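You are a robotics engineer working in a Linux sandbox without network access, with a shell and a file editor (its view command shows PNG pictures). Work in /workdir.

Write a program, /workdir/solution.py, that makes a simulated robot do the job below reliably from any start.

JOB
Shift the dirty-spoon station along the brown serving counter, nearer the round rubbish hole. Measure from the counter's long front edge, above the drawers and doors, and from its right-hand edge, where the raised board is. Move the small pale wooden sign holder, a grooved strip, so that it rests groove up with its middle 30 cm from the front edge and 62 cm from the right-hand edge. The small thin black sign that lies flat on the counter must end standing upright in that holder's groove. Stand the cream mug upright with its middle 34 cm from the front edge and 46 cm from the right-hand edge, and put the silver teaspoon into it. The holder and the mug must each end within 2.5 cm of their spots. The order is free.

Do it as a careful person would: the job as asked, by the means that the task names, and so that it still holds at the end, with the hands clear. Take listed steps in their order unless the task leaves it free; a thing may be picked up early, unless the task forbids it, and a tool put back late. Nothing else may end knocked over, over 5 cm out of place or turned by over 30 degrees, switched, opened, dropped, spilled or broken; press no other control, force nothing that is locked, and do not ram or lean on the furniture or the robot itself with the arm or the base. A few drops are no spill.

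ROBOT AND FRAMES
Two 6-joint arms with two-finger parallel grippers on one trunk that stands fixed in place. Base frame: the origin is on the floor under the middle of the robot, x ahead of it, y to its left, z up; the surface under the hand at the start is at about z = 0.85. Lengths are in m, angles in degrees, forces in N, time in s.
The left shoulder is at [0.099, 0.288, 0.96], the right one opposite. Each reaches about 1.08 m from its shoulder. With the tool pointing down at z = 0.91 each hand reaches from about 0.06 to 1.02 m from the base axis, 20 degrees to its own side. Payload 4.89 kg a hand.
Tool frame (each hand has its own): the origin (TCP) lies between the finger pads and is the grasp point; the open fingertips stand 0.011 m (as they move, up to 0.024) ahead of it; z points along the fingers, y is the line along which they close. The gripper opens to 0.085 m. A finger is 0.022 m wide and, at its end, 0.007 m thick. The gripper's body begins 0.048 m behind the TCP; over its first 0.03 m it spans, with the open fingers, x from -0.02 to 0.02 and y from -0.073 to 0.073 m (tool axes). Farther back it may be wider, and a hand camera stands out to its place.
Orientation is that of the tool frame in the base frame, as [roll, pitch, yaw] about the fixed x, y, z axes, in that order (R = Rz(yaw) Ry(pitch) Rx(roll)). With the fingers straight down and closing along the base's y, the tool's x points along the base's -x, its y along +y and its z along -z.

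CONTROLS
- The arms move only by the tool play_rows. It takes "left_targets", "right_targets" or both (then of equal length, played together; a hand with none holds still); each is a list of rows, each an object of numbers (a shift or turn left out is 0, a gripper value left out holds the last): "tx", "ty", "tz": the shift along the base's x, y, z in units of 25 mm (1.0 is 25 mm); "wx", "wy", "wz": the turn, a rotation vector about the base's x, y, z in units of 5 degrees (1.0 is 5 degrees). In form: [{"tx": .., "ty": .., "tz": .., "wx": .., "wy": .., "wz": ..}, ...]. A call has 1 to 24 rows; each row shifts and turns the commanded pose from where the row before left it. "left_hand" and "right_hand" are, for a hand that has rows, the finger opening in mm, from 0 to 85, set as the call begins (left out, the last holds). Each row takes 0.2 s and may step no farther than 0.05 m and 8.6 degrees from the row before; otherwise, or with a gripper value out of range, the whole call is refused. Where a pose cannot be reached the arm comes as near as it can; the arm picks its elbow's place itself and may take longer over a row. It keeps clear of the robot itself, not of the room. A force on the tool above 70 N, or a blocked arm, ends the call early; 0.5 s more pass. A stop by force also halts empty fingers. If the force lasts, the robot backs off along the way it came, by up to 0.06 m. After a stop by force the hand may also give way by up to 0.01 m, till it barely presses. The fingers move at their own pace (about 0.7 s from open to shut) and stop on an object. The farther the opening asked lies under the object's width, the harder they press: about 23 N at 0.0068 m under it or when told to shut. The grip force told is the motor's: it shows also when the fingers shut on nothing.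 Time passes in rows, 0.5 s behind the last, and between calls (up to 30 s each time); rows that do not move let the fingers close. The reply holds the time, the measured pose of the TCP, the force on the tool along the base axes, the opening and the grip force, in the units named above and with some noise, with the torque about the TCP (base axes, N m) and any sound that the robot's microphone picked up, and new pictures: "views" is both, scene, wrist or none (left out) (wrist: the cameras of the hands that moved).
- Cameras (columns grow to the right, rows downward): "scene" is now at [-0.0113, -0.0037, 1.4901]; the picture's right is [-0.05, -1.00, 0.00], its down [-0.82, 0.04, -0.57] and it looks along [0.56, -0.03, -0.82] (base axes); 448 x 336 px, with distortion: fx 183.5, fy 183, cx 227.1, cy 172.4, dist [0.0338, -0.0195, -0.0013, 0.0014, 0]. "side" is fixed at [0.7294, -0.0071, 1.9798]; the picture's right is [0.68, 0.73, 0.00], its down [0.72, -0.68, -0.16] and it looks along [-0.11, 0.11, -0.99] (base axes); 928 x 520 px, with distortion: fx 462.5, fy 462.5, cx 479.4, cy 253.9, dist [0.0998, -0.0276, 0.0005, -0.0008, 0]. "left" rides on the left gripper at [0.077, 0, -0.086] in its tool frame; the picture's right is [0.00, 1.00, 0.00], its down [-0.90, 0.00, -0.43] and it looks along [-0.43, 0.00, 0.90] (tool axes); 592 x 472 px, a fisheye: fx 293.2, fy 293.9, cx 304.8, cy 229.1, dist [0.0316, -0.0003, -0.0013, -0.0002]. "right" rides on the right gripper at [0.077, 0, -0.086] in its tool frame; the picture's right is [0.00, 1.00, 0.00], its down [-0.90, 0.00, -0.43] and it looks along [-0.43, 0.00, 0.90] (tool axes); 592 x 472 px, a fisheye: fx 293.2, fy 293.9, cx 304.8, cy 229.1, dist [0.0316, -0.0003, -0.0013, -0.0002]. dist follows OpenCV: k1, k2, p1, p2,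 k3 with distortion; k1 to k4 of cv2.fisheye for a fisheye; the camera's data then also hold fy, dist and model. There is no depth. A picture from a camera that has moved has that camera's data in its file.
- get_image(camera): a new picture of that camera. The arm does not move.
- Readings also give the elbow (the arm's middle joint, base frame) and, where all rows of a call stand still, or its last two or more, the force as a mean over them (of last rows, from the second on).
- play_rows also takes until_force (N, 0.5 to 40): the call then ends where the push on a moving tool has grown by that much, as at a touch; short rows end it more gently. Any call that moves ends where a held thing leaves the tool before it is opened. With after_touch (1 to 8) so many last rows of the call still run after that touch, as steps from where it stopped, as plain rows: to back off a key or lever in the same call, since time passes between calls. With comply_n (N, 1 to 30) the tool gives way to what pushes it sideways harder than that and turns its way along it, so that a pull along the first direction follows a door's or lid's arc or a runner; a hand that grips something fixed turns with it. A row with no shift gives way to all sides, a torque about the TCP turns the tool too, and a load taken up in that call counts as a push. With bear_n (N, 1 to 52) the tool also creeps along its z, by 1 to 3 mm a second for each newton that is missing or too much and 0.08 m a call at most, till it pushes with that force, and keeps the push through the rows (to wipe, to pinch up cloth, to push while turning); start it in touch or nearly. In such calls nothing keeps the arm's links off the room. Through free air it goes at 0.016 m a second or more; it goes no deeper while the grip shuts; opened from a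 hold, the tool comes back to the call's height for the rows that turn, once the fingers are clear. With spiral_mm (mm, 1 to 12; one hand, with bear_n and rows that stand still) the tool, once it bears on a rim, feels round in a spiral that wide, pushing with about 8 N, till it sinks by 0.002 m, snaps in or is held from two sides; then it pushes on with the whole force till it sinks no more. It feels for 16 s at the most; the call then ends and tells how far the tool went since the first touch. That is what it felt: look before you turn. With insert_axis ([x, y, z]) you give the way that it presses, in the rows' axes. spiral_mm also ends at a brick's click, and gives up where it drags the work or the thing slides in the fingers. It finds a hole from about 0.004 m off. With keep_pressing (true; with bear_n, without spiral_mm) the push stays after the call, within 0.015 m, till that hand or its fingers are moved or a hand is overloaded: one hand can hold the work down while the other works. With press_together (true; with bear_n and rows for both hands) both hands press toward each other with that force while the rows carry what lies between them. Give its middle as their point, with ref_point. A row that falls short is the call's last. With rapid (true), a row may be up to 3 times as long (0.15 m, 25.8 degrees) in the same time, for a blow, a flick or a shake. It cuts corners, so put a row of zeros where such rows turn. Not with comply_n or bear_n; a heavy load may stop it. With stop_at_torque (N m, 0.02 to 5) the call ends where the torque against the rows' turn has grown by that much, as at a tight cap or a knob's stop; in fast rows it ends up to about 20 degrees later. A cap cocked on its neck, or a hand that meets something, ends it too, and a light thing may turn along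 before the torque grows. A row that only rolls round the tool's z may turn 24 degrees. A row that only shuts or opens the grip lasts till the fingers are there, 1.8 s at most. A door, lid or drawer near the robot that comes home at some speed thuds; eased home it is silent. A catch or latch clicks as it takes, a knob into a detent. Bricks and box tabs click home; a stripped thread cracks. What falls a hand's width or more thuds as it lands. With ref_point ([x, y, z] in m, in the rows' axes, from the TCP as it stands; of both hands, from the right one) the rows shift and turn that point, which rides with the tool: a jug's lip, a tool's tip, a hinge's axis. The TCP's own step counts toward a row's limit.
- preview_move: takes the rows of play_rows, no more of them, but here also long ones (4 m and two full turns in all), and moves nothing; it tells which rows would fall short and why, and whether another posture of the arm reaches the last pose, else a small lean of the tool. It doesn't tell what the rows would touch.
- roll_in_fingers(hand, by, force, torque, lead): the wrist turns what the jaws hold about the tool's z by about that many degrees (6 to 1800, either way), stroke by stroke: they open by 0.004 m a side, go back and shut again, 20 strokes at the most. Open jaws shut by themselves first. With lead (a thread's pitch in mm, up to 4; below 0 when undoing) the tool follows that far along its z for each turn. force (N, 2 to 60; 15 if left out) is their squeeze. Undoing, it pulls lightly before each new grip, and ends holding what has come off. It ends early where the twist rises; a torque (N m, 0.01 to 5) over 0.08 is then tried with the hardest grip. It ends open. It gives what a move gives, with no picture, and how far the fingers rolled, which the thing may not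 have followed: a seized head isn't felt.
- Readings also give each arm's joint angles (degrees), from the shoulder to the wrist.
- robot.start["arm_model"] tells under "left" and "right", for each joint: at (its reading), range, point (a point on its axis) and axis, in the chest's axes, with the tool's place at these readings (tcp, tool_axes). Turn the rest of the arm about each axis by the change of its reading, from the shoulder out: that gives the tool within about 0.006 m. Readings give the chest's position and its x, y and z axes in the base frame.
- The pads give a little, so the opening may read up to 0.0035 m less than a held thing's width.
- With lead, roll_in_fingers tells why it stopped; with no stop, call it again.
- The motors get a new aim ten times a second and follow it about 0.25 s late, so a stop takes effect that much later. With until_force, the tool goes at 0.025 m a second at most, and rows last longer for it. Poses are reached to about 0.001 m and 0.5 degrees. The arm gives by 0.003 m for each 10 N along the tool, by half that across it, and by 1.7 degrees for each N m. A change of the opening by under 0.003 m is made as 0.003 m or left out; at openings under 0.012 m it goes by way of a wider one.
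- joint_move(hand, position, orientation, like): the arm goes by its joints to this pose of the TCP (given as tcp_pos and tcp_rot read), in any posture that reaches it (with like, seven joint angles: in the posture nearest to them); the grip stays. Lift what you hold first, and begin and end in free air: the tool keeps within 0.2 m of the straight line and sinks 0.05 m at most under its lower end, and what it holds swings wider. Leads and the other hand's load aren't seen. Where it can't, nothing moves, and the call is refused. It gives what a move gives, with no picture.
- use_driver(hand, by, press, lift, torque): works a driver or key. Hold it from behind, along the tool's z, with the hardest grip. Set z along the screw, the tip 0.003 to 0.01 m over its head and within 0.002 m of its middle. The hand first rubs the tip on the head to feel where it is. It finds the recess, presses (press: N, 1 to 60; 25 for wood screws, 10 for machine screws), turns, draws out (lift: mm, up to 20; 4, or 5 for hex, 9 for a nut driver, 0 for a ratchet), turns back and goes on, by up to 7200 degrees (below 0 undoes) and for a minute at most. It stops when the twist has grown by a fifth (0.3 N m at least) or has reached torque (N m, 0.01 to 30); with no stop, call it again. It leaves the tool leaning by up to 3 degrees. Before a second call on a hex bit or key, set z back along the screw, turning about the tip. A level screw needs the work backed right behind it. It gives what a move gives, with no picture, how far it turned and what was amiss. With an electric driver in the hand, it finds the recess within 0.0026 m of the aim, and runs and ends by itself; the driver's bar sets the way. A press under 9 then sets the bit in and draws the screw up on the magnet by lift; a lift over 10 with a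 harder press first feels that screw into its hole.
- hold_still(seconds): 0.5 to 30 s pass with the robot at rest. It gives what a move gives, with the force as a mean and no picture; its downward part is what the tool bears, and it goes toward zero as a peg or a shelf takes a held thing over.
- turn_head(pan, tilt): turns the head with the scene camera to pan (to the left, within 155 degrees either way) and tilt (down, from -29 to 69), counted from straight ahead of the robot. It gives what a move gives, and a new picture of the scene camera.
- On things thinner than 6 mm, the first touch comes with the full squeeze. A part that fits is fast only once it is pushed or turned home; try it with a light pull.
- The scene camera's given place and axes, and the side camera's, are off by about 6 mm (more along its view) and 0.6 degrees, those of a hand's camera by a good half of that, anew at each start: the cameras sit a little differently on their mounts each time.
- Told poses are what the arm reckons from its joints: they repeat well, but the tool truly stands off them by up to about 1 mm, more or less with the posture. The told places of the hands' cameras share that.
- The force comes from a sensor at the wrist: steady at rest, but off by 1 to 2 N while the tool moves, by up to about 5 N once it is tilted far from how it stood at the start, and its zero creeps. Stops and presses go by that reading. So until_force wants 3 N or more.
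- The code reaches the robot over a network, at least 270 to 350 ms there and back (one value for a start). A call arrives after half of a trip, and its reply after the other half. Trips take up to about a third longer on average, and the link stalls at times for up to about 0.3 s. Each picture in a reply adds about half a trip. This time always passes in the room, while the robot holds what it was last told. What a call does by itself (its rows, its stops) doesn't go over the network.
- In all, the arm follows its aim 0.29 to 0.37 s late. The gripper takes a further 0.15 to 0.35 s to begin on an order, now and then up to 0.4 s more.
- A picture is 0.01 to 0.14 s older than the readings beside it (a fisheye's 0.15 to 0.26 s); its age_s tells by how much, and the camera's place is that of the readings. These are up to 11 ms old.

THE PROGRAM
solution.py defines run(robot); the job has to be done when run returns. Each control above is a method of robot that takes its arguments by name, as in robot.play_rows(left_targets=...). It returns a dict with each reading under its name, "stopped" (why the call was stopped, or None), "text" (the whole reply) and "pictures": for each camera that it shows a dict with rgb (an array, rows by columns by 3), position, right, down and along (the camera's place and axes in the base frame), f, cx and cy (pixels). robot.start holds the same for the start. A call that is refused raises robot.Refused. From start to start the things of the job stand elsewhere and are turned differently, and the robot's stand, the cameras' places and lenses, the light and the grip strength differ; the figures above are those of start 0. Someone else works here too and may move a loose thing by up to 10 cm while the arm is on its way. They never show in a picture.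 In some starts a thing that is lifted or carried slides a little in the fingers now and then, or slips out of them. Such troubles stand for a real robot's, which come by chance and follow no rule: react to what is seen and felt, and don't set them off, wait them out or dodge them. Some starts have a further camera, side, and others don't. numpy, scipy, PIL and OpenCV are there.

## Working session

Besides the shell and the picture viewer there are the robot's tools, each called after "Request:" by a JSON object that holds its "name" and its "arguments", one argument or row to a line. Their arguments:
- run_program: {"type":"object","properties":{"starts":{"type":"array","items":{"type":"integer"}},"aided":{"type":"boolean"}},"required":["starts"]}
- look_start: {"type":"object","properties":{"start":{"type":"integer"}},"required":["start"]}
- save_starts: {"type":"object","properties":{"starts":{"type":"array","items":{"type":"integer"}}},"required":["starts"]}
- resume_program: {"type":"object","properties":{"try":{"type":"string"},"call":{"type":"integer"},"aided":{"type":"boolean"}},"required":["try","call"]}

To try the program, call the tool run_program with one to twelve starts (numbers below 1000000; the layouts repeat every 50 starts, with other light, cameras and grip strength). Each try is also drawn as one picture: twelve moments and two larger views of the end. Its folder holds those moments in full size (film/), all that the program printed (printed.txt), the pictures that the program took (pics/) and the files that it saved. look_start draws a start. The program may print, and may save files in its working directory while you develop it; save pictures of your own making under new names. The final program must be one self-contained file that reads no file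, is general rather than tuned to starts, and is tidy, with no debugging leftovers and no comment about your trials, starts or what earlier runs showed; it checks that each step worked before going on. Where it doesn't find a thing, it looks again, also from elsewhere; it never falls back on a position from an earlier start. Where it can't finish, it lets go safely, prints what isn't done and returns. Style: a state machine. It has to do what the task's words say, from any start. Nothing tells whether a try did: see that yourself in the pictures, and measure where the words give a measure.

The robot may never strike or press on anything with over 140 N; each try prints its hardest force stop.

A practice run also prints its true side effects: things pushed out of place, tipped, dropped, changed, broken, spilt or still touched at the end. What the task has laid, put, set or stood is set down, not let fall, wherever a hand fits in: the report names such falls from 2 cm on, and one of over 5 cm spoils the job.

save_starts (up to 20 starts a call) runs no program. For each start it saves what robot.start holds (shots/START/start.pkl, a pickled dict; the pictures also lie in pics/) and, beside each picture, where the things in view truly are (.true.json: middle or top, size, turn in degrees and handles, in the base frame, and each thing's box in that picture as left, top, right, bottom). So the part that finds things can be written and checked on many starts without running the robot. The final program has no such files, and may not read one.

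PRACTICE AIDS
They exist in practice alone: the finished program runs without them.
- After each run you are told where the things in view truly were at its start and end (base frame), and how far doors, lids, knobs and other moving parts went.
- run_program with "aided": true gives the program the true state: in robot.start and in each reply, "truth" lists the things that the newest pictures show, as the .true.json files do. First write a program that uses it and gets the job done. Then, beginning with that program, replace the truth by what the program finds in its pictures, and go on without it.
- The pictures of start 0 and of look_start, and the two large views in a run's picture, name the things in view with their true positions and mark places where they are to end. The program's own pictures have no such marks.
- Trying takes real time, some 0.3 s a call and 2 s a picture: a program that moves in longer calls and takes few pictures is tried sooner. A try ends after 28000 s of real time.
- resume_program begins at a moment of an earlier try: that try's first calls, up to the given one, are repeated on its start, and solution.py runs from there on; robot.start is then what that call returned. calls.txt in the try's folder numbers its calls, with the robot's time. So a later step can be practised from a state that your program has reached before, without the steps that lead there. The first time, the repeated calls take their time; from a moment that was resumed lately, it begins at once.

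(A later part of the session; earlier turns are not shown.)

```bash
cd /workdir; cat > summ.py <<'E'
import pickle,json,glob,numpy as np
for i in range(30):
    s=pickle.load(open(f'shots/{i}/start.pkl','rb'))
    th={}
    for f in glob.glob(f'shots/{i}/pics/*.true.json'):
        for t in json.load(open(f))['things']:
            th.setdefault(t['name'],t)
    print(i,list(s['pictures']),s['left_tcp_pos'],s['right_tcp_pos'],s['chest position'],s['head pan, tilt'])
    for n,t in th.items():
        if 'sachet' in n: continue
        print('    ',n,t.get('centre',t.get('top')),t.get('size'),t.get('yaw'),t.get('tilt'),t.get('handles',''))
E
python3 summ.py
```

```text
0 ['scene', 'right', 'left', 'side'] [0.4808, 0.4054, 1.1726] [0.3854, -0.0439, 1.2529] [0.0, 0.0, 0.9599] [-2.8, 55.6]
     sign holder [0.512, 0.292, 0.859] [0.101, 0.024, 0.018] -82.0 0 
     middle counter top [0.813, 0.035, 0.85] [0.48, 0.15] -45.0 None 
     dirty spoons sign [0.418, 0.093, 0.851] [0.098, 0.003, 0.078] -45.0 90 
     dirty spoons holder groove [0.512, 0.292, 0.857] [0.1, 0.004] -82.0 None 
     dirty spoon mug [0.592, 0.282, 0.894] [0.087, 0.114, 0.088] -3.0 0 [[0.59, 0.229, 0.902]]
     teaspoon [0.718, -0.102, 0.855] [0.13, 0.027, 0.01] 171.0 0 
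1 ['scene', 'right', 'left', 'side'] [0.5734, 0.329, 1.1543] [0.5395, -0.1522, 1.1502] [0.0001, 0.0, 0.9601] [10.8, 41.4]
     sign holder [0.477, 0.256, 0.859] [0.101, 0.024, 0.018] -82.0 0 
     middle counter top [0.778, 0.0, 0.85] [0.48, 0.15] -45.0 None 
     dirty spoons sign [0.383, 0.057, 0.851] [0.098, 0.003, 0.078] -45.0 90 
     dirty spoons holder groove [0.477, 0.256, 0.857] [0.1, 0.004] -82.0 None 
     dirty spoon mug [0.557, 0.246, 0.894] [0.087, 0.114, 0.088] -3.0 0 [[0.554, 0.193, 0.902]]
     teaspoon [0.669, -0.154, 0.855] [0.13, 0.027, 0.01] 121.0 0 
     iced doughnut [0.669, 0.338, 0.906] [0.085, 0.083, 0.032] 165.0 7 
     square plate [0.728, 0.343, 0.859] [0.192, 0.192, 0.018] -47.0 0 
2 ['scene', 'right', 'left', 'side'] [0.4657, 0.312, 1.1718] [0.3746, -0.1001, 1.2361] [0.0001, 0.0003, 0.96] [0.0, 47.0]
     sign holder [0.512, 0.221, 0.859] [0.101, 0.024, 0.018] -82.0 0 
     middle counter top [0.813, -0.035, 0.85] [0.48, 0.15] -45.0 None 
     dirty spoons sign [0.418, 0.022, 0.851] [0.098, 0.003, 0.078] -45.0 90 
     dirty spoons holder groove [0.512, 0.221, 0.857] [0.1, 0.004] -82.0 None 
     dirty spoon mug [0.592, 0.211, 0.894] [0.087, 0.114, 0.088] -3.0 0 [[0.59, 0.158, 0.902]]
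     teaspoon [0.659, -0.151, 0.855] [0.13, 0.027, 0.01] -121.0 0 
3 ['scene', 'right', 'left', 'side'] [0.5489, 0.3235, 1.173] [0.446, -0.1617, 1.2049] [0.0, 0.0, 0.9599] [-0.9, 52.1]
     sign holder [0.512, 0.221, 0.859] [0.101, 0.024, 0.018] -82.0 0 
     middle counter top [0.813, -0.035, 0.85] [0.48, 0.15] -45.0 None 
     dirty spoons sign [0.418, 0.022, 0.851] [0.098, 0.003, 0.078] -45.0 90 
     dirty spoons holder groove [0.512, 0.221, 0.857] [0.1, 0.004] -82.0 None 
     dirty spoon mug [0.592, 0.211, 0.894] [0.087, 0.114, 0.088] -3.0 0 [[0.59, 0.158, 0.902]]
     teaspoon [0.661, -0.168, 0.855] [0.13, 0.027, 0.01] 150.0 0 
     iced doughnut [0.704, 0.303, 0.906] [0.085, 0.083, 0.032] 165.0 7 
4 ['scene', 'right', 'left', 'side'] [0.4883, 0.2755, 1.2497] [0.5304, -0.181, 1.1578] [0.0001, -0.0002, 0.96] [9.7, 44.6]
     sign holder [0.512, 0.221, 0.859] [0.101, 0.024, 0.018] -82.0 0 
     middle counter top [0.813, -0.035, 0.85] [0.48, 0.15] -45.0 None 
     dirty spoons sign [0.418, 0.022, 0.851] [0.098, 0.003, 0.078] -45.0 90 
     dirty spoons holder groove [0.512, 0.221, 0.857] [0.1, 0.004] -82.0 None 
     dirty spoon mug [0.592, 0.211, 0.894] [0.087, 0.114, 0.088] -3.0 0 [[0.59, 0.158, 0.902]]
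     teaspoon [0.695, -0.218, 0.855] [0.13, 0.027, 0.01] 142.0 0 
     iced doughnut [0.704, 0.303, 0.906] [0.085, 0.083, 0.032] 165.0 7 
5 ['scene', 'right', 'left', 'side'] [0.4857, 0.2791, 1.2479] [0.4515, -0.1441, 1.1991] [-0.0001, 0.0, 0.96] [3.2, 45.5]
     sign holder [0.512, 0.221, 0.859] [0.101, 0.024, 0.018] -82.0 0 
     middle counter top [0.813, -0.035, 0.85] [0.48, 0.15] -45.0 None 
     dirty spoons sign [0.418, 0.022, 0.851] [0.098, 0.003, 0.078] -45.0 90 
     dirty spoons holder groove [0.512, 0.221, 0.857] [0.1, 0.004] -82.0 None 
     dirty spoon mug [0.592, 0.211, 0.894] [0.087, 0.114, 0.088] -3.0 0 [[0.59, 0.158, 0.902]]
     teaspoon [0.694, -0.199, 0.855] [0.13, 0.027, 0.01] 119.0 0 
     iced doughnut [0.704, 0.303, 0.906] [0.085, 0.083, 0.032] 165.0 7 
6 ['scene', 'right', 'left', 'side'] [0.5117, 0.3094, 1.2111] [0.4548, -0.1352, 1.1952] [0.0001, -0.0002, 0.9599] [1.9, 45.2]
     sign holder [0.477, 0.256, 0.859] [0.101, 0.024, 0.018] -82.0 0 
     middle counter top [0.778, 0.0, 0.85] [0.48, 0.15] -45.0 None 
     dirty spoons sign [0.383, 0.057, 0.851] [0.098, 0.003, 0.078] -45.0 90 
     dirty spoons holder groove [0.477, 0.256, 0.857] [0.1, 0.004] -82.0 None 
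     dirty spoon mug [0.557, 0.246, 0.894] [0.087, 0.114, 0.088] -3.0 0 [[0.554, 0.193, 0.902]]
     teaspoon [0.637, -0.145, 0.855] [0.13, 0.027, 0.01] -38.0 0 
     iced doughnut [0.669, 0.338, 0.906] [0.085, 0.083, 0.032] 165.0 7 
7 ['scene', 'right', 'left', 'side'] [0.5495, 0.3886, 1.1537] [0.4646, -0.0928, 1.1599] [-0.0, -0.0002, 0.9601] [4.9, 46.7]
     sign holder [0.441, 0.292, 0.859] [0.101, 0.024, 0.018] -82.0 0 
     middle counter top [0.742, 0.035, 0.85] [0.48, 0.15] -45.0 None 
     dirty spoons sign [0.347, 0.093, 0.851] [0.098, 0.003, 0.078] -45.0 90 
     dirty spoons holder groove [0.441, 0.292, 0.857] [0.1, 0.004] -82.0 None 
     dirty spoon mug [0.522, 0.282, 0.894] [0.087, 0.114, 0.088] -3.0 0 [[0.519, 0.229, 0.902]]
     teaspoon [0.626, -0.102, 0.855] [0.13, 0.027, 0.01] 129.0 0 
     iced doughnut [0.685, 0.373, 0.931] None None None 
     square plate [0.692, 0.378, 0.859] [0.192, 0.192, 0.018] -47.0 0 
8 ['scene', 'right', 'left', 'side'] [0.4669, 0.3101, 1.1856] [0.4473, -0.1564, 1.2178] [0.0001, -0.0001, 0.96] [4.3, 45.5]
     sign holder [0.477, 0.256, 0.859] [0.101, 0.024, 0.018] -82.0 0 
     middle counter top [0.778, 0.0, 0.85] [0.48, 0.15] -45.0 None 
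     dirty spoons sign [0.383, 0.057, 0.851] [0.098, 0.003, 0.078] -45.0 90 
     dirty spoons holder groove [0.477, 0.256, 0.857] [0.1, 0.004] -82.0 None 
     dirty spoon mug [0.557, 0.246, 0.894] [0.087, 0.114, 0.088] -3.0 0 [[0.554, 0.193, 0.902]]
     teaspoon [0.648, -0.151, 0.855] [0.13, 0.027, 0.01] 159.0 0 
     iced doughnut [0.669, 0.338, 0.906] [0.085, 0.083, 0.032] 165.0 7 
9 ['scene', 'right', 'left', 'side'] [0.4304, 0.2005, 1.257] [0.5271, -0.1898, 1.1888] [0.0001, -0.0, 0.9602] [3.6, 54.2]
     sign holder [0.512, 0.221, 0.859] [0.101, 0.024, 0.018] -82.0 0 
     middle counter top [0.813, -0.035, 0.85] [0.48, 0.15] -45.0 None 
     dirty spoons sign [0.418, 0.022, 0.851] [0.098, 0.003, 0.078] -45.0 90 
     dirty spoons holder groove [0.512, 0.221, 0.857] [0.1, 0.004] -82.0 None 
     dirty spoon mug [0.592, 0.211, 0.894] [0.087, 0.114, 0.088] -3.0 0 [[0.59, 0.158, 0.902]]
     teaspoon [0.697, -0.134, 0.855] [0.13, 0.027, 0.01] -96.0 0 
10 ['scene', 'right', 'left', 'side'] [0.5001, 0.2525, 1.2174] [0.4583, -0.1224, 1.1991] [0.0003, 0.0001, 0.9603] [5.6, 43.4]
     sign holder [0.477, 0.256, 0.859] [0.101, 0.024, 0.018] -82.0 0 
     middle counter top [0.778, 0.0, 0.85] [0.48, 0.15] -45.0 None 
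     dirty spoons sign [0.383, 0.057, 0.851] [0.098, 0.003, 0.078] -45.0 90 
     dirty spoons holder groove [0.477, 0.256, 0.857] [0.1, 0.004] -82.0 None 
     dirty spoon mug [0.557, 0.246, 0.894] [0.087, 0.114, 0.088] -3.0 0 [[0.554, 0.193, 0.902]]
     teaspoon [0.639, -0.16, 0.855] [0.13, 0.027, 0.01] 104.0 0 
     iced doughnut [0.669, 0.338, 0.906] [0.085, 0.083, 0.032] 165.0 7 
11 ['scene', 'right', 'left', 'side'] [0.4903, 0.272, 1.1594] [0.3713, -0.1125, 1.2549] [-0.0001, 0.0, 0.96] [-4.6, 48.5]
     sign holder [0.512, 0.221, 0.859] [0.101, 0.024, 0.018] -82.0 0 
     middle counter top [0.813, -0.035, 0.85] [0.48, 0.15] -45.0 None 
     dirty spoons sign [0.418, 0.022, 0.851] [0.098, 0.003, 0.078] -45.0 90 
     dirty spoons holder groove [0.512, 0.221, 0.857] [0.1, 0.004] -82.0 None 
     dirty spoon mug [0.592, 0.211, 0.894] [0.087, 0.114, 0.088] -3.0 0 [[0.59, 0.158, 0.902]]
     teaspoon [0.683, -0.129, 0.855] [0.13, 0.027, 0.01] -135.0 0 
     iced doughnut [0.704, 0.303, 0.906] [0.085, 0.083, 0.032] 165.0 7 
12 ['scene', 'right', 'left', 'side'] [0.5737, 0.4219, 1.1541] [0.4582, -0.1224, 1.2122] [-0.0002, -0.0001, 0.9602] [1.6, 51.7]
     sign holder [0.477, 0.256, 0.859] [0.101, 0.024, 0.018] -82.0 0 
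     middle counter top [0.778, 0.0, 0.85] [0.48, 0.15] -45.0 None 
     dirty spoons sign [0.383, 0.057, 0.851] [0.098, 0.003, 0.078] -45.0 90 
     dirty spoons holder groove [0.477, 0.256, 0.857] [0.1, 0.004] -82.0 None 
     dirty spoon mug [0.557, 0.246, 0.894] [0.087, 0.114, 0.088] -3.0 0 [[0.554, 0.193, 0.902]]
     teaspoon [0.634, -0.132, 0.855] [0.13, 0.027, 0.01] -5.0 0 
     iced doughnut [0.669, 0.338, 0.906] [0.085, 0.083, 0.032] 165.0 7 
     glass milk jug [0.55, 0.6, 0.944] [0.126, 0.153, 0.189] -62.0 0 [[0.487, 0.567, 0.967]]
13 ['scene', 'right', 'left', 'side'] [0.5388, 0.4315, 1.1944] [0.4664, -0.0872, 1.1486] [0.0001, -0.0002, 0.96] [12.2, 53.1]
     sign holder [0.512, 0.292, 0.859] [0.101, 0.024, 0.018] -82.0 0 
     middle counter top [0.813, 0.035, 0.85] [0.48, 0.15] -45.0 None 
     dirty spoons sign [0.418, 0.093, 0.851] [0.098, 0.003, 0.078] -45.0 90 
     dirty spoons holder groove [0.512, 0.292, 0.857] [0.1, 0.004] -82.0 None 
     dirty spoon mug [0.592, 0.282, 0.894] [0.087, 0.114, 0.088] -3.0 0 [[0.59, 0.229, 0.902]]
     teaspoon [0.699, -0.101, 0.855] [0.13, 0.027, 0.01] 118.0 0 
     iced doughnut [0.704, 0.373, 0.906] [0.085, 0.083, 0.032] 165.0 7 
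     glass milk jug [0.585, 0.636, 0.944] [0.126, 0.153, 0.189] -62.0 0 [[0.522, 0.602, 0.967]]
14 ['scene', 'right', 'left', 'side'] [0.476, 0.2963, 1.2363] [0.5457, -0.1281, 1.1532] [-0.0, -0.0001, 0.9599] [12.1, 43.8]
     sign holder [0.512, 0.221, 0.859] [0.101, 0.024, 0.018] -82.0 0 
     middle counter top [0.813, -0.035, 0.85] [0.48, 0.15] -45.0 None 
     dirty spoons sign [0.418, 0.022, 0.851] [0.098, 0.003, 0.078] -45.0 90 
     dirty spoons holder groove [0.512, 0.221, 0.857] [0.1, 0.004] -82.0 None 
     dirty spoon mug [0.592, 0.211, 0.894] [0.087, 0.114, 0.088] -3.0 0 [[0.59, 0.158, 0.902]]
     teaspoon [0.723, -0.191, 0.855] [0.13, 0.027, 0.01] 147.0 0 
15 ['scene', 'right', 'left', 'side'] [0.4642, 0.396, 1.2062] [0.3855, -0.0418, 1.253] [-0.0002, 0.0002, 0.96] [8.7, 46.9]
     sign holder [0.441, 0.292, 0.859] [0.101, 0.024, 0.018] -82.0 0 
     middle counter top [0.742, 0.035, 0.85] [0.48, 0.15] -45.0 None 
     dirty spoons sign [0.347, 0.093, 0.851] [0.098, 0.003, 0.078] -45.0 90 
     dirty spoons holder groove [0.441, 0.292, 0.857] [0.1, 0.004] -82.0 None 
     dirty spoon mug [0.522, 0.282, 0.894] [0.087, 0.114, 0.088] -3.0 0 [[0.519, 0.229, 0.902]]
     teaspoon [0.598, -0.105, 0.855] [0.13, 0.027, 0.01] -25.0 0 
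     iced doughnut [0.634, 0.373, 0.906] [0.085, 0.083, 0.032] 165.0 7 
16 ['scene', 'right', 'left', 'side'] [0.4845, 0.2813, 1.2151] [0.5381, -0.157, 1.1688] [0.0, 0.0, 0.96] [5.7, 45.2]
     sign holder [0.477, 0.256, 0.859] [0.101, 0.024, 0.018] -82.0 0 
     middle counter top [0.778, 0.0, 0.85] [0.48, 0.15] -45.0 None 
     dirty spoons sign [0.383, 0.057, 0.851] [0.098, 0.003, 0.078] -45.0 90 
     dirty spoons holder groove [0.477, 0.256, 0.857] [0.1, 0.004] -82.0 None 
     dirty spoon mug [0.557, 0.246, 0.894] [0.087, 0.114, 0.088] -3.0 0 [[0.554, 0.193, 0.902]]
     teaspoon [0.622, -0.136, 0.855] [0.13, 0.027, 0.01] 16.0 0 
     iced doughnut [0.669, 0.338, 0.906] [0.085, 0.083, 0.032] 165.0 7 
17 ['scene', 'right', 'left', 'side'] [0.4745, 0.2988, 1.2499] [0.4632, -0.098, 1.1803] [0.0, -0.0, 0.9601] [17.3, 48.0]
     sign holder [0.441, 0.292, 0.859] [0.101, 0.024, 0.018] -82.0 0 
     middle counter top [0.742, 0.035, 0.85] [0.48, 0.15] -45.0 None 
     dirty spoons sign [0.347, 0.093, 0.851] [0.098, 0.003, 0.078] -45.0 90 
     dirty spoons holder groove [0.441, 0.292, 0.857] [0.1, 0.004] -82.0 None 
     dirty spoon mug [0.522, 0.282, 0.894] [0.087, 0.114, 0.088] -3.0 0 [[0.519, 0.229, 0.902]]
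     teaspoon [0.615, -0.096, 0.855] [0.13, 0.027, 0.01] -30.0 0 
     iced doughnut [0.634, 0.373, 0.906] [0.085, 0.083, 0.032] 165.0 7 
18 ['scene', 'right', 'left', 'side'] [0.469, 0.3069, 1.2206] [0.4519, -0.1423, 1.2411] [0.0001, 0.0, 0.96] [-2.9, 46.5]
     sign holder [0.512, 0.221, 0.859] [0.101, 0.024, 0.018] -82.0 0 
     middle counter top [0.813, -0.035, 0.85] [0.48, 0.15] -45.0 None 
     dirty spoons sign [0.418, 0.022, 0.851] [0.098, 0.003, 0.078] -45.0 90 
     dirty spoons holder groove [0.512, 0.221, 0.857] [0.1, 0.004] -82.0 None 
     dirty spoon mug [0.592, 0.211, 0.894] [0.087, 0.114, 0.088] -3.0 0 [[0.59, 0.158, 0.902]]
     teaspoon [0.689, -0.185, 0.855] [0.13, 0.027, 0.01] 176.0 0 
19 ['scene', 'right', 'left', 'side'] [0.4522, 0.3314, 1.2551] [0.3846, -0.0521, 1.2362] [0.0001, -0.0001, 0.96] [9.0, 47.5]
     sign holder [0.441, 0.292, 0.859] [0.101, 0.024, 0.018] -82.0 0 
     middle counter top [0.742, 0.035, 0.85] [0.48, 0.15] -45.0 None 
     dirty spoons sign [0.347, 0.093, 0.851] [0.098, 0.003, 0.078] -45.0 90 
     dirty spoons holder groove [0.441, 0.292, 0.857] [0.1, 0.004] -82.0 None 
     dirty spoon mug [0.522, 0.282, 0.894] [0.087, 0.114, 0.088] -3.0 0 [[0.519, 0.229, 0.902]]
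     teaspoon [0.6, -0.093, 0.855] [0.13, 0.027, 0.01] -55.0 0 
     iced doughnut [0.634, 0.373, 0.906] [0.085, 0.083, 0.032] 165.0 7 
20 ['scene', 'right', 'left', 'side'] [0.4743, 0.2982, 1.2075] [0.4535, -0.1386, 1.2384] [-0.0, 0.0001, 0.9602] [-5.2, 33.2]
     sign holder [0.768, 0.294, 0.859] [0.101, 0.024, 0.018] -127.0 0 
     middle counter top [0.8, -0.1, 0.85] [0.48, 0.15] -90.0 None 
     dirty spoons sign [0.561, 0.22, 0.851] [0.098, 0.003, 0.078] -90.0 90 
     dirty spoons holder groove [0.768, 0.294, 0.857] [0.1, 0.004] -127.0 None 
     dirty spoon mug [0.818, 0.23, 0.894] [0.087, 0.114, 0.088] -48.0 0 [[0.779, 0.195, 0.902]]
     teaspoon [0.594, -0.072, 0.855] [0.13, 0.027, 0.01] -74.0 0 
21 ['scene', 'right', 'left', 'side'] [0.4527, 0.3306, 1.2312] [0.3872, -0.0209, 1.1828] [0.0, -0.0001, 0.96] [3.3, 42.3]
     sign holder [0.477, 0.327, 0.859] [0.101, 0.024, 0.018] -82.0 0 
     middle counter top [0.778, 0.071, 0.85] [0.48, 0.15] -45.0 None 
     dirty spoons sign [0.383, 0.128, 0.851] [0.098, 0.003, 0.078] -45.0 90 
     dirty spoons holder groove [0.477, 0.327, 0.857] [0.1, 0.004] -82.0 None 
     dirty spoon mug [0.557, 0.317, 0.894] [0.087, 0.114, 0.088] -3.0 0 [[0.554, 0.264, 0.902]]
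     teaspoon [0.618, -0.059, 0.855] [0.13, 0.027, 0.01] 95.0 0 
     iced doughnut [0.669, 0.409, 0.906] [0.085, 0.083, 0.032] 165.0 7 
22 ['scene', 'right', 'left', 'side'] [0.4649, 0.3132, 1.198] [0.5467, -0.1233, 1.1522] [0.0001, -0.0002, 0.96] [20.9, 43.6]
     sign holder [0.477, 0.256, 0.859] [0.101, 0.024, 0.018] -82.0 0 
     middle counter top [0.778, 0.0, 0.85] [0.48, 0.15] -45.0 None 
     dirty spoons sign [0.383, 0.057, 0.851] [0.098, 0.003, 0.078] -45.0 90 
     dirty spoons holder groove [0.477, 0.256, 0.857] [0.1, 0.004] -82.0 None 
     dirty spoon mug [0.557, 0.246, 0.894] [0.087, 0.114, 0.088] -3.0 0 [[0.554, 0.193, 0.902]]
     teaspoon [0.61, -0.149, 0.855] [0.13, 0.027, 0.01] -1.0 0 
     iced doughnut [0.669, 0.338, 0.906] [0.085, 0.083, 0.032] 165.0 7 
23 ['scene', 'right', 'left', 'side'] [0.4854, 0.2807, 1.2578] [0.3821, -0.0649, 1.258] [0.0001, -0.0002, 0.9598] [-4.1, 46.6]
     sign holder [0.476, 0.257, 0.859] [0.101, 0.024, 0.018] -82.0 0 
     middle counter top [0.778, 0.0, 0.85] [0.48, 0.15] -45.0 None 
     dirty spoons sign [0.383, 0.057, 0.851] [0.098, 0.003, 0.078] -45.0 90 
     dirty spoons holder groove [0.476, 0.257, 0.857] [0.1, 0.004] -82.0 None 
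     dirty spoon mug [0.557, 0.246, 0.894] [0.087, 0.114, 0.088] -3.0 0 [[0.554, 0.194, 0.902]]
     teaspoon [0.64, -0.111, 0.855] [0.13, 0.027, 0.01] -58.0 0 
     iced doughnut [0.669, 0.338, 0.906] [0.085, 0.083, 0.032] 165.0 7 
24 ['scene', 'right', 'left', 'side'] [0.4729, 0.3012, 1.2306] [0.4696, -0.0651, 1.1822] [-0.0001, 0.0001, 0.96] [-0.7, 44.3]
     sign holder [0.441, 0.292, 0.859] [0.101, 0.024, 0.018] -82.0 0 
     middle counter top [0.742, 0.035, 0.85] [0.48, 0.15] -45.0 None 
     dirty spoons sign [0.347, 0.093, 0.851] [0.098, 0.003, 0.078] -45.0 90 
     dirty spoons holder groove [0.441, 0.292, 0.857] [0.1, 0.004] -82.0 None 
     dirty spoon mug [0.522, 0.282, 0.894] [0.087, 0.114, 0.088] -3.0 0 [[0.519, 0.229, 0.902]]
     teaspoon [0.614, -0.077, 0.855] [0.13, 0.027, 0.01] -118.0 0 
     iced doughnut [0.634, 0.373, 0.906] [0.085, 0.083, 0.032] 165.0 7 
25 ['scene', 'right', 'left', 'side'] [0.5365, 0.3845, 1.2001] [0.469, -0.0698, 1.1874] [0.0, 0.0002, 0.96] [20.2, 45.9]
     sign holder [0.477, 0.256, 0.859] [0.101, 0.024, 0.018] -82.0 0 
     middle counter top [0.778, 0.0, 0.85] [0.48, 0.15] -45.0 None 
     dirty spoons sign [0.383, 0.057, 0.851] [0.098, 0.003, 0.078] -45.0 90 
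     dirty spoons holder groove [0.477, 0.256, 0.857] [0.1, 0.004] -82.0 None 
     dirty spoon mug [0.557, 0.246, 0.894] [0.087, 0.114, 0.088] -3.0 0 [[0.554, 0.193, 0.902]]
     teaspoon [0.587, -0.123, 0.855] [0.13, 0.027, 0.01] -25.0 0 
     iced doughnut [0.669, 0.338, 0.906] [0.085, 0.083, 0.032] 165.0 7 
     glass milk jug [0.55, 0.6, 0.944] [0.126, 0.153, 0.189] -62.0 0 [[0.487, 0.567, 0.967]]
26 ['scene', 'right', 'left', 'side'] [0.5844, 0.3829, 1.1676] [0.3809, -0.0772, 1.2342] [-0.0, 0.0001, 0.96] [8.2, 44.5]
     sign holder [0.477, 0.256, 0.859] [0.101, 0.024, 0.018] -82.0 0 
     middle counter top [0.778, 0.0, 0.85] [0.48, 0.15] -45.0 None 
     dirty spoons sign [0.383, 0.057, 0.851] [0.098, 0.003, 0.078] -45.0 90 
     dirty spoons holder groove [0.477, 0.256, 0.857] [0.1, 0.004] -82.0 None 
     dirty spoon mug [0.557, 0.246, 0.894] [0.087, 0.114, 0.088] -3.0 0 [[0.554, 0.193, 0.902]]
     teaspoon [0.589, -0.125, 0.855] [0.13, 0.027, 0.01] 29.0 0 
     iced doughnut [0.72, 0.338, 0.931] None None None 
     glass milk jug [0.55, 0.6, 0.944] [0.126, 0.153, 0.189] -62.0 0 [[0.487, 0.567, 0.967]]
27 ['scene', 'right', 'left', 'side'] [0.5903, 0.3728, 1.1515] [0.46, -0.1161, 1.2052] [0.0, 0.0001, 0.96] [3.1, 53.2]
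     sign holder [0.512, 0.221, 0.859] [0.101, 0.024, 0.018] -82.0 0 
     middle counter top [0.813, -0.035, 0.85] [0.48, 0.15] -45.0 None 
     dirty spoons sign [0.418, 0.022, 0.851] [0.098, 0.003, 0.078] -45.0 90 
     dirty spoons holder groove [0.512, 0.221, 0.857] [0.1, 0.004] -82.0 None 
     dirty spoon mug [0.592, 0.211, 0.894] [0.087, 0.114, 0.088] -3.0 0 [[0.59, 0.158, 0.902]]
     teaspoon [0.689, -0.168, 0.855] [0.13, 0.027, 0.01] -95.0 0 
     iced doughnut [0.704, 0.303, 0.906] [0.085, 0.083, 0.032] 165.0 7 
     glass milk jug [0.585, 0.565, 0.944] [0.126, 0.153, 0.189] -62.0 0 [[0.522, 0.531, 0.967]]
28 ['scene', 'right', 'left', 'side'] [0.5228, 0.368, 1.1748] [0.3819, -0.0704, 1.2193] [0.0, 0.0001, 0.96] [-3.7, 42.3]
     sign holder [0.547, 0.256, 0.859] [0.101, 0.024, 0.018] -82.0 0 
     middle counter top [0.849, 0.0, 0.85] [0.48, 0.15] -45.0 None 
     dirty spoons sign [0.453, 0.057, 0.851] [0.098, 0.003, 0.078] -45.0 90 
     dirty spoons holder groove [0.547, 0.256, 0.857] [0.1, 0.004] -82.0 None 
     dirty spoon mug [0.628, 0.246, 0.894] [0.087, 0.114, 0.088] -3.0 0 [[0.625, 0.193, 0.902]]
     teaspoon [0.682, -0.107, 0.855] [0.13, 0.027, 0.01] -75.0 0 
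29 ['scene', 'right', 'left', 'side'] [0.495, 0.2629, 1.1964] [0.3708, -0.1141, 1.2426] [-0.0, 0.0001, 0.9601] [15.2, 47.0]
     sign holder [0.512, 0.221, 0.859] [0.101, 0.024, 0.018] -82.0 0 
     middle counter top [0.813, -0.035, 0.85] [0.48, 0.15] -45.0 None 
     dirty spoons sign [0.418, 0.022, 0.851] [0.098, 0.003, 0.078] -45.0 90 
     dirty spoons holder groove [0.512, 0.221, 0.857] [0.1, 0.004] -82.0 None 
     dirty spoon mug [0.592, 0.211, 0.894] [0.087, 0.114, 0.088] -3.0 0 [[0.59, 0.158, 0.902]]
     teaspoon [0.698, -0.185, 0.855] [0.13, 0.027, 0.01] 122.0 0 
     iced doughnut [0.704, 0.303, 0.906] [0.085, 0.083, 0.032] 165.0 7 
```

```bash
cd /workdir; mkdir -p v; cat > mont.py <<'E'
import sys,cv2,numpy as np
def mont(files,out,cols=2,scale=1.0,crop=None):
    ims=[cv2.imread(f) if isinstance(f,str) else f for f in files]
    if crop: ims=[i[crop[1]:crop[3],crop[0]:crop[2]] for i in ims]
    ims=[cv2.resize(i,None,fx=scale,fy=scale,interpolation=cv2.INTER_CUBIC if scale>1 else cv2.INTER_AREA) for i in ims]
    h=max(i.shape[0] for i in ims);w=max(i.shape[1] for i in ims)
    rows=(len(ims)+cols-1)//cols
    M=np.zeros((rows*h,cols*w,3),np.uint8)
    for k,i in enumerate(ims):
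        M[k//cols*h:k//cols*h+i.shape[0],k%cols*w:k%cols*w+i.shape[1]]=i
    cv2.imwrite(out,M)
if __name__=='__main__':
    mont(sys.argv[4:],sys.argv[1],int(sys.argv[2]),float(sys.argv[3]))
E
python3 mont.py v/a.png 2 1.6 shots/0/pics/000_{scene,right,left}.png shots/20/pics/000_scene.png;  python3 mont.py v/b.png 2 1 shots/{0,1,20,21}/pics/000_side.png; python3 mont.py v/c.png 2 1.5 shots/20/pics/000_{left,right}.png
python3 -c "
import pickle
for i in range(30):
    s=pickle.load(open(f'shots/{i}/start.pkl','rb'))
    print(i,[(c,p['rgb'].shape[:2],p['f'],p['cx'],p['cy'],p['model']) for c,p in s['pictures'].items()], s['pictures']['side']['position'],s['pictures']['scene']['position'])
"
```

```text
0 [('scene', (336, 448), 183.5, 227.1, 172.4, 'radial'), ('right', (472, 592), 293.2, 304.8, 229.1, 'fisheye'), ('left', (472, 592), 293.2, 304.8, 229.1, 'fisheye'), ('side', (520, 928), 462.5, 479.4, 253.9, 'radial')] [ 0.7294 -0.0071  1.9798] [-0.0113 -0.0037  1.4901]
1 [('scene', (336, 448), 206.8, 227.1, 172.4, 'radial'), ('right', (472, 592), 293.2, 304.8, 229.1, 'fisheye'), ('left', (472, 592), 293.2, 304.8, 229.1, 'fisheye'), ('side', (520, 928), 428.5, 479.4, 253.9, 'radial')] [ 0.9257 -0.1065  1.9079] [9.0000e-04 1.6500e-02 1.5104e+00]
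2 [('scene', (336, 448), 185.0, 227.1, 172.4, 'radial'), ('right', (472, 592), 293.2, 304.8, 229.1, 'fisheye'), ('left', (472, 592), 293.2, 304.8, 229.1, 'fisheye'), ('side', (520, 928), 436.8, 479.4, 253.9, 'radial')] [ 0.9896 -0.0061  1.9155] [-0.0024 -0.      1.502 ]
3 [('scene', (336, 448), 207.1, 227.1, 172.4, 'radial'), ('right', (472, 592), 293.2, 304.8, 229.1, 'fisheye'), ('left', (472, 592), 293.2, 304.8, 229.1, 'fisheye'), ('side', (520, 928), 699.6, 479.4, 253.9, 'radial')] [0.641  0.1057 1.9861] [-7.4000e-03 -1.3000e-03  1.4947e+00]
4 [('scene', (336, 448), 240.0, 227.1, 172.4, 'radial'), ('right', (472, 592), 293.2, 304.8, 229.1, 'fisheye'), ('left', (472, 592), 293.2, 304.8, 229.1, 'fisheye'), ('side', (520, 928), 429.1, 479.4, 253.9, 'radial')] [ 0.8245 -0.0052  1.9654] [0.0016 0.015  1.5024]
5 [('scene', (336, 448), 212.1, 227.1, 172.4, 'radial'), ('right', (472, 592), 293.2, 304.8, 229.1, 'fisheye'), ('left', (472, 592), 293.2, 304.8, 229.1, 'fisheye'), ('side', (520, 928), 428.9, 479.4, 253.9, 'radial')] [ 0.9894 -0.0366  1.9141] [-1.1000e-03  4.8000e-03  1.5041e+00]
6 [('scene', (336, 448), 194.5, 227.1, 172.4, 'radial'), ('right', (472, 592), 293.2, 304.8, 229.1, 'fisheye'), ('left', (472, 592), 293.2, 304.8, 229.1, 'fisheye'), ('side', (520, 928), 699.6, 479.4, 253.9, 'radial')] [0.7385 0.1494 1.9639] [-8.0000e-04  2.9000e-03  1.5045e+00]
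7 [('scene', (336, 448), 206.9, 227.1, 172.4, 'radial'), ('right', (472, 592), 293.2, 304.8, 229.1, 'fisheye'), ('left', (472, 592), 293.2, 304.8, 229.1, 'fisheye'), ('side', (520, 928), 699.6, 479.4, 253.9, 'radial')] [0.5032 0.0708 1.9646] [-0.0024  0.0071  1.5024]
8 [('scene', (336, 448), 188.1, 227.1, 172.4, 'radial'), ('right', (472, 592), 293.2, 304.8, 229.1, 'fisheye'), ('left', (472, 592), 293.2, 304.8, 229.1, 'fisheye'), ('side', (520, 928), 526.8, 479.4, 253.9, 'radial')] [0.8149 0.1101 1.9542] [-1.3000e-03  6.4000e-03  1.5041e+00]
9 [('scene', (336, 448), 191.3, 227.1, 172.4, 'radial'), ('right', (472, 592), 293.2, 304.8, 229.1, 'fisheye'), ('left', (472, 592), 293.2, 304.8, 229.1, 'fisheye'), ('side', (520, 928), 448.6, 479.4, 253.9, 'radial')] [ 0.8447 -0.1707  1.9453] [-0.0098  0.0048  1.4919]
10 [('scene', (336, 448), 201.0, 227.1, 172.4, 'radial'), ('right', (472, 592), 293.2, 304.8, 229.1, 'fisheye'), ('left', (472, 592), 293.2, 304.8, 229.1, 'fisheye'), ('side', (520, 928), 445.5, 479.4, 253.9, 'radial')] [0.7447 0.0333 1.97  ] [4.0000e-04 8.5000e-03 1.5073e+00]
11 [('scene', (336, 448), 235.5, 227.1, 172.4, 'radial'), ('right', (472, 592), 293.2, 304.8, 229.1, 'fisheye'), ('left', (472, 592), 293.2, 304.8, 229.1, 'fisheye'), ('side', (520, 928), 699.6, 479.4, 253.9, 'radial')] [0.692  0.1402 1.9796] [-0.0041 -0.0065  1.4997]
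12 [('scene', (336, 448), 183.2, 227.1, 172.4, 'radial'), ('right', (472, 592), 293.2, 304.8, 229.1, 'fisheye'), ('left', (472, 592), 293.2, 304.8, 229.1, 'fisheye'), ('side', (520, 928), 509.0, 479.4, 253.9, 'radial')] [ 0.6888 -0.1064  1.9543] [-0.007   0.0023  1.4952]
13 [('scene', (336, 448), 194.1, 227.1, 172.4, 'radial'), ('right', (472, 592), 293.2, 304.8, 229.1, 'fisheye'), ('left', (472, 592), 293.2, 304.8, 229.1, 'fisheye'), ('side', (520, 928), 699.6, 479.4, 253.9, 'radial')] [0.7745 0.3194 1.9296] [-0.0103  0.0164  1.4933]
14 [('scene', (336, 448), 222.8, 227.1, 172.4, 'radial'), ('right', (472, 592), 293.2, 304.8, 229.1, 'fisheye'), ('left', (472, 592), 293.2, 304.8, 229.1, 'fisheye'), ('side', (520, 928), 699.6, 479.4, 253.9, 'radial')] [0.7721 0.2799 1.9304] [-1.4000e-03  1.8200e-02  1.5067e+00]
15 [('scene', (336, 448), 220.7, 227.1, 172.4, 'radial'), ('right', (472, 592), 293.2, 304.8, 229.1, 'fisheye'), ('left', (472, 592), 293.2, 304.8, 229.1, 'fisheye'), ('side', (520, 928), 699.6, 479.4, 253.9, 'radial')] [0.7399 0.3567 1.9074] [-0.0032  0.0127  1.502 ]
16 [('scene', (336, 448), 236.2, 227.1, 172.4, 'radial'), ('right', (472, 592), 293.2, 304.8, 229.1, 'fisheye'), ('left', (472, 592), 293.2, 304.8, 229.1, 'fisheye'), ('side', (520, 928), 452.1, 479.4, 253.9, 'radial')] [ 0.7858 -0.1201  1.9464] [-1.1000e-03  8.5000e-03  1.5046e+00]
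17 [('scene', (336, 448), 198.1, 227.1, 172.4, 'radial'), ('right', (472, 592), 293.2, 304.8, 229.1, 'fisheye'), ('left', (472, 592), 293.2, 304.8, 229.1, 'fisheye'), ('side', (520, 928), 438.9, 479.4, 253.9, 'radial')] [ 0.8255 -0.0974  1.9214] [-0.007   0.0246  1.5005]
18 [('scene', (336, 448), 218.6, 227.1, 172.4, 'radial'), ('right', (472, 592), 293.2, 304.8, 229.1, 'fisheye'), ('left', (472, 592), 293.2, 304.8, 229.1, 'fisheye'), ('side', (520, 928), 634.0, 479.4, 253.9, 'radial')] [0.8433 0.1506 1.9493] [-0.002  -0.0042  1.5027]
19 [('scene', (336, 448), 198.3, 227.1, 172.4, 'radial'), ('right', (472, 592), 293.2, 304.8, 229.1, 'fisheye'), ('left', (472, 592), 293.2, 304.8, 229.1, 'fisheye'), ('side', (520, 928), 430.0, 479.4, 253.9, 'radial')] [ 0.9026 -0.095   1.898 ] [-0.0039  0.013   1.5011]
20 [('scene', (336, 448), 216.9, 227.1, 172.4, 'radial'), ('right', (472, 592), 293.2, 304.8, 229.1, 'fisheye'), ('left', (472, 592), 293.2, 304.8, 229.1, 'fisheye'), ('side', (520, 928), 587.8, 479.4, 253.9, 'radial')] [0.8896 0.1612 1.91  ] [ 0.0075 -0.0085  1.5234]
21 [('scene', (336, 448), 221.2, 227.1, 172.4, 'radial'), ('right', (472, 592), 293.2, 304.8, 229.1, 'fisheye'), ('left', (472, 592), 293.2, 304.8, 229.1, 'fisheye'), ('side', (520, 928), 689.7, 479.4, 253.9, 'radial')] [0.8664 0.2925 1.9092] [1.5000e-03 5.1000e-03 1.5089e+00]
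22 [('scene', (336, 448), 185.6, 227.1, 172.4, 'radial'), ('right', (472, 592), 293.2, 304.8, 229.1, 'fisheye'), ('left', (472, 592), 293.2, 304.8, 229.1, 'fisheye'), ('side', (520, 928), 442.2, 479.4, 253.9, 'radial')] [ 0.7392 -0.0387  1.9652] [-0.005  0.031  1.507]
23 [('scene', (336, 448), 214.9, 227.1, 172.4, 'radial'), ('right', (472, 592), 293.2, 304.8, 229.1, 'fisheye'), ('left', (472, 592), 293.2, 304.8, 229.1, 'fisheye'), ('side', (520, 928), 699.6, 479.4, 253.9, 'radial')] [0.7495 0.1915 1.9546] [-0.0022 -0.006   1.5026]
24 [('scene', (336, 448), 189.9, 227.1, 172.4, 'radial'), ('right', (472, 592), 293.2, 304.8, 229.1, 'fisheye'), ('left', (472, 592), 293.2, 304.8, 229.1, 'fisheye'), ('side', (520, 928), 595.5, 479.4, 253.9, 'radial')] [0.4629 0.0785 1.9655] [-0.0000e+00 -1.0000e-03  1.5058e+00]
25 [('scene', (336, 448), 192.8, 227.1, 172.4, 'radial'), ('right', (472, 592), 293.2, 304.8, 229.1, 'fisheye'), ('left', (472, 592), 293.2, 304.8, 229.1, 'fisheye'), ('side', (520, 928), 430.1, 479.4, 253.9, 'radial')] [0.9514 0.0451 1.9082] [-0.0065  0.0292  1.5036]
26 [('scene', (336, 448), 221.1, 227.1, 172.4, 'radial'), ('right', (472, 592), 293.2, 304.8, 229.1, 'fisheye'), ('left', (472, 592), 293.2, 304.8, 229.1, 'fisheye'), ('side', (520, 928), 436.4, 479.4, 253.9, 'radial')] [ 0.7594 -0.0312  1.9617] [-1.0000e-03  1.2400e-02  1.5057e+00]
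27 [('scene', (336, 448), 197.7, 227.1, 172.4, 'radial'), ('right', (472, 592), 293.2, 304.8, 229.1, 'fisheye'), ('left', (472, 592), 293.2, 304.8, 229.1, 'fisheye'), ('side', (520, 928), 699.6, 479.4, 253.9, 'radial')] [0.9125 0.2213 1.9132] [-0.0087  0.0042  1.4932]
28 [('scene', (336, 448), 227.0, 227.1, 172.4, 'radial'), ('right', (472, 592), 293.2, 304.8, 229.1, 'fisheye'), ('left', (472, 592), 293.2, 304.8, 229.1, 'fisheye'), ('side', (520, 928), 699.6, 479.4, 253.9, 'radial')] [0.7012 0.1162 1.9886] [ 1.5000e-03 -5.6000e-03  1.5089e+00]
29 [('scene', (336, 448), 210.9, 227.1, 172.4, 'radial'), ('right', (472, 592), 293.2, 304.8, 229.1, 'fisheye'), ('left', (472, 592), 293.2, 304.8, 229.1, 'fisheye'), ('side', (520, 928), 430.0, 479.4, 253.9, 'radial')] [ 0.9178 -0.1883  1.9302] [-0.0053  0.0219  1.5019]
```

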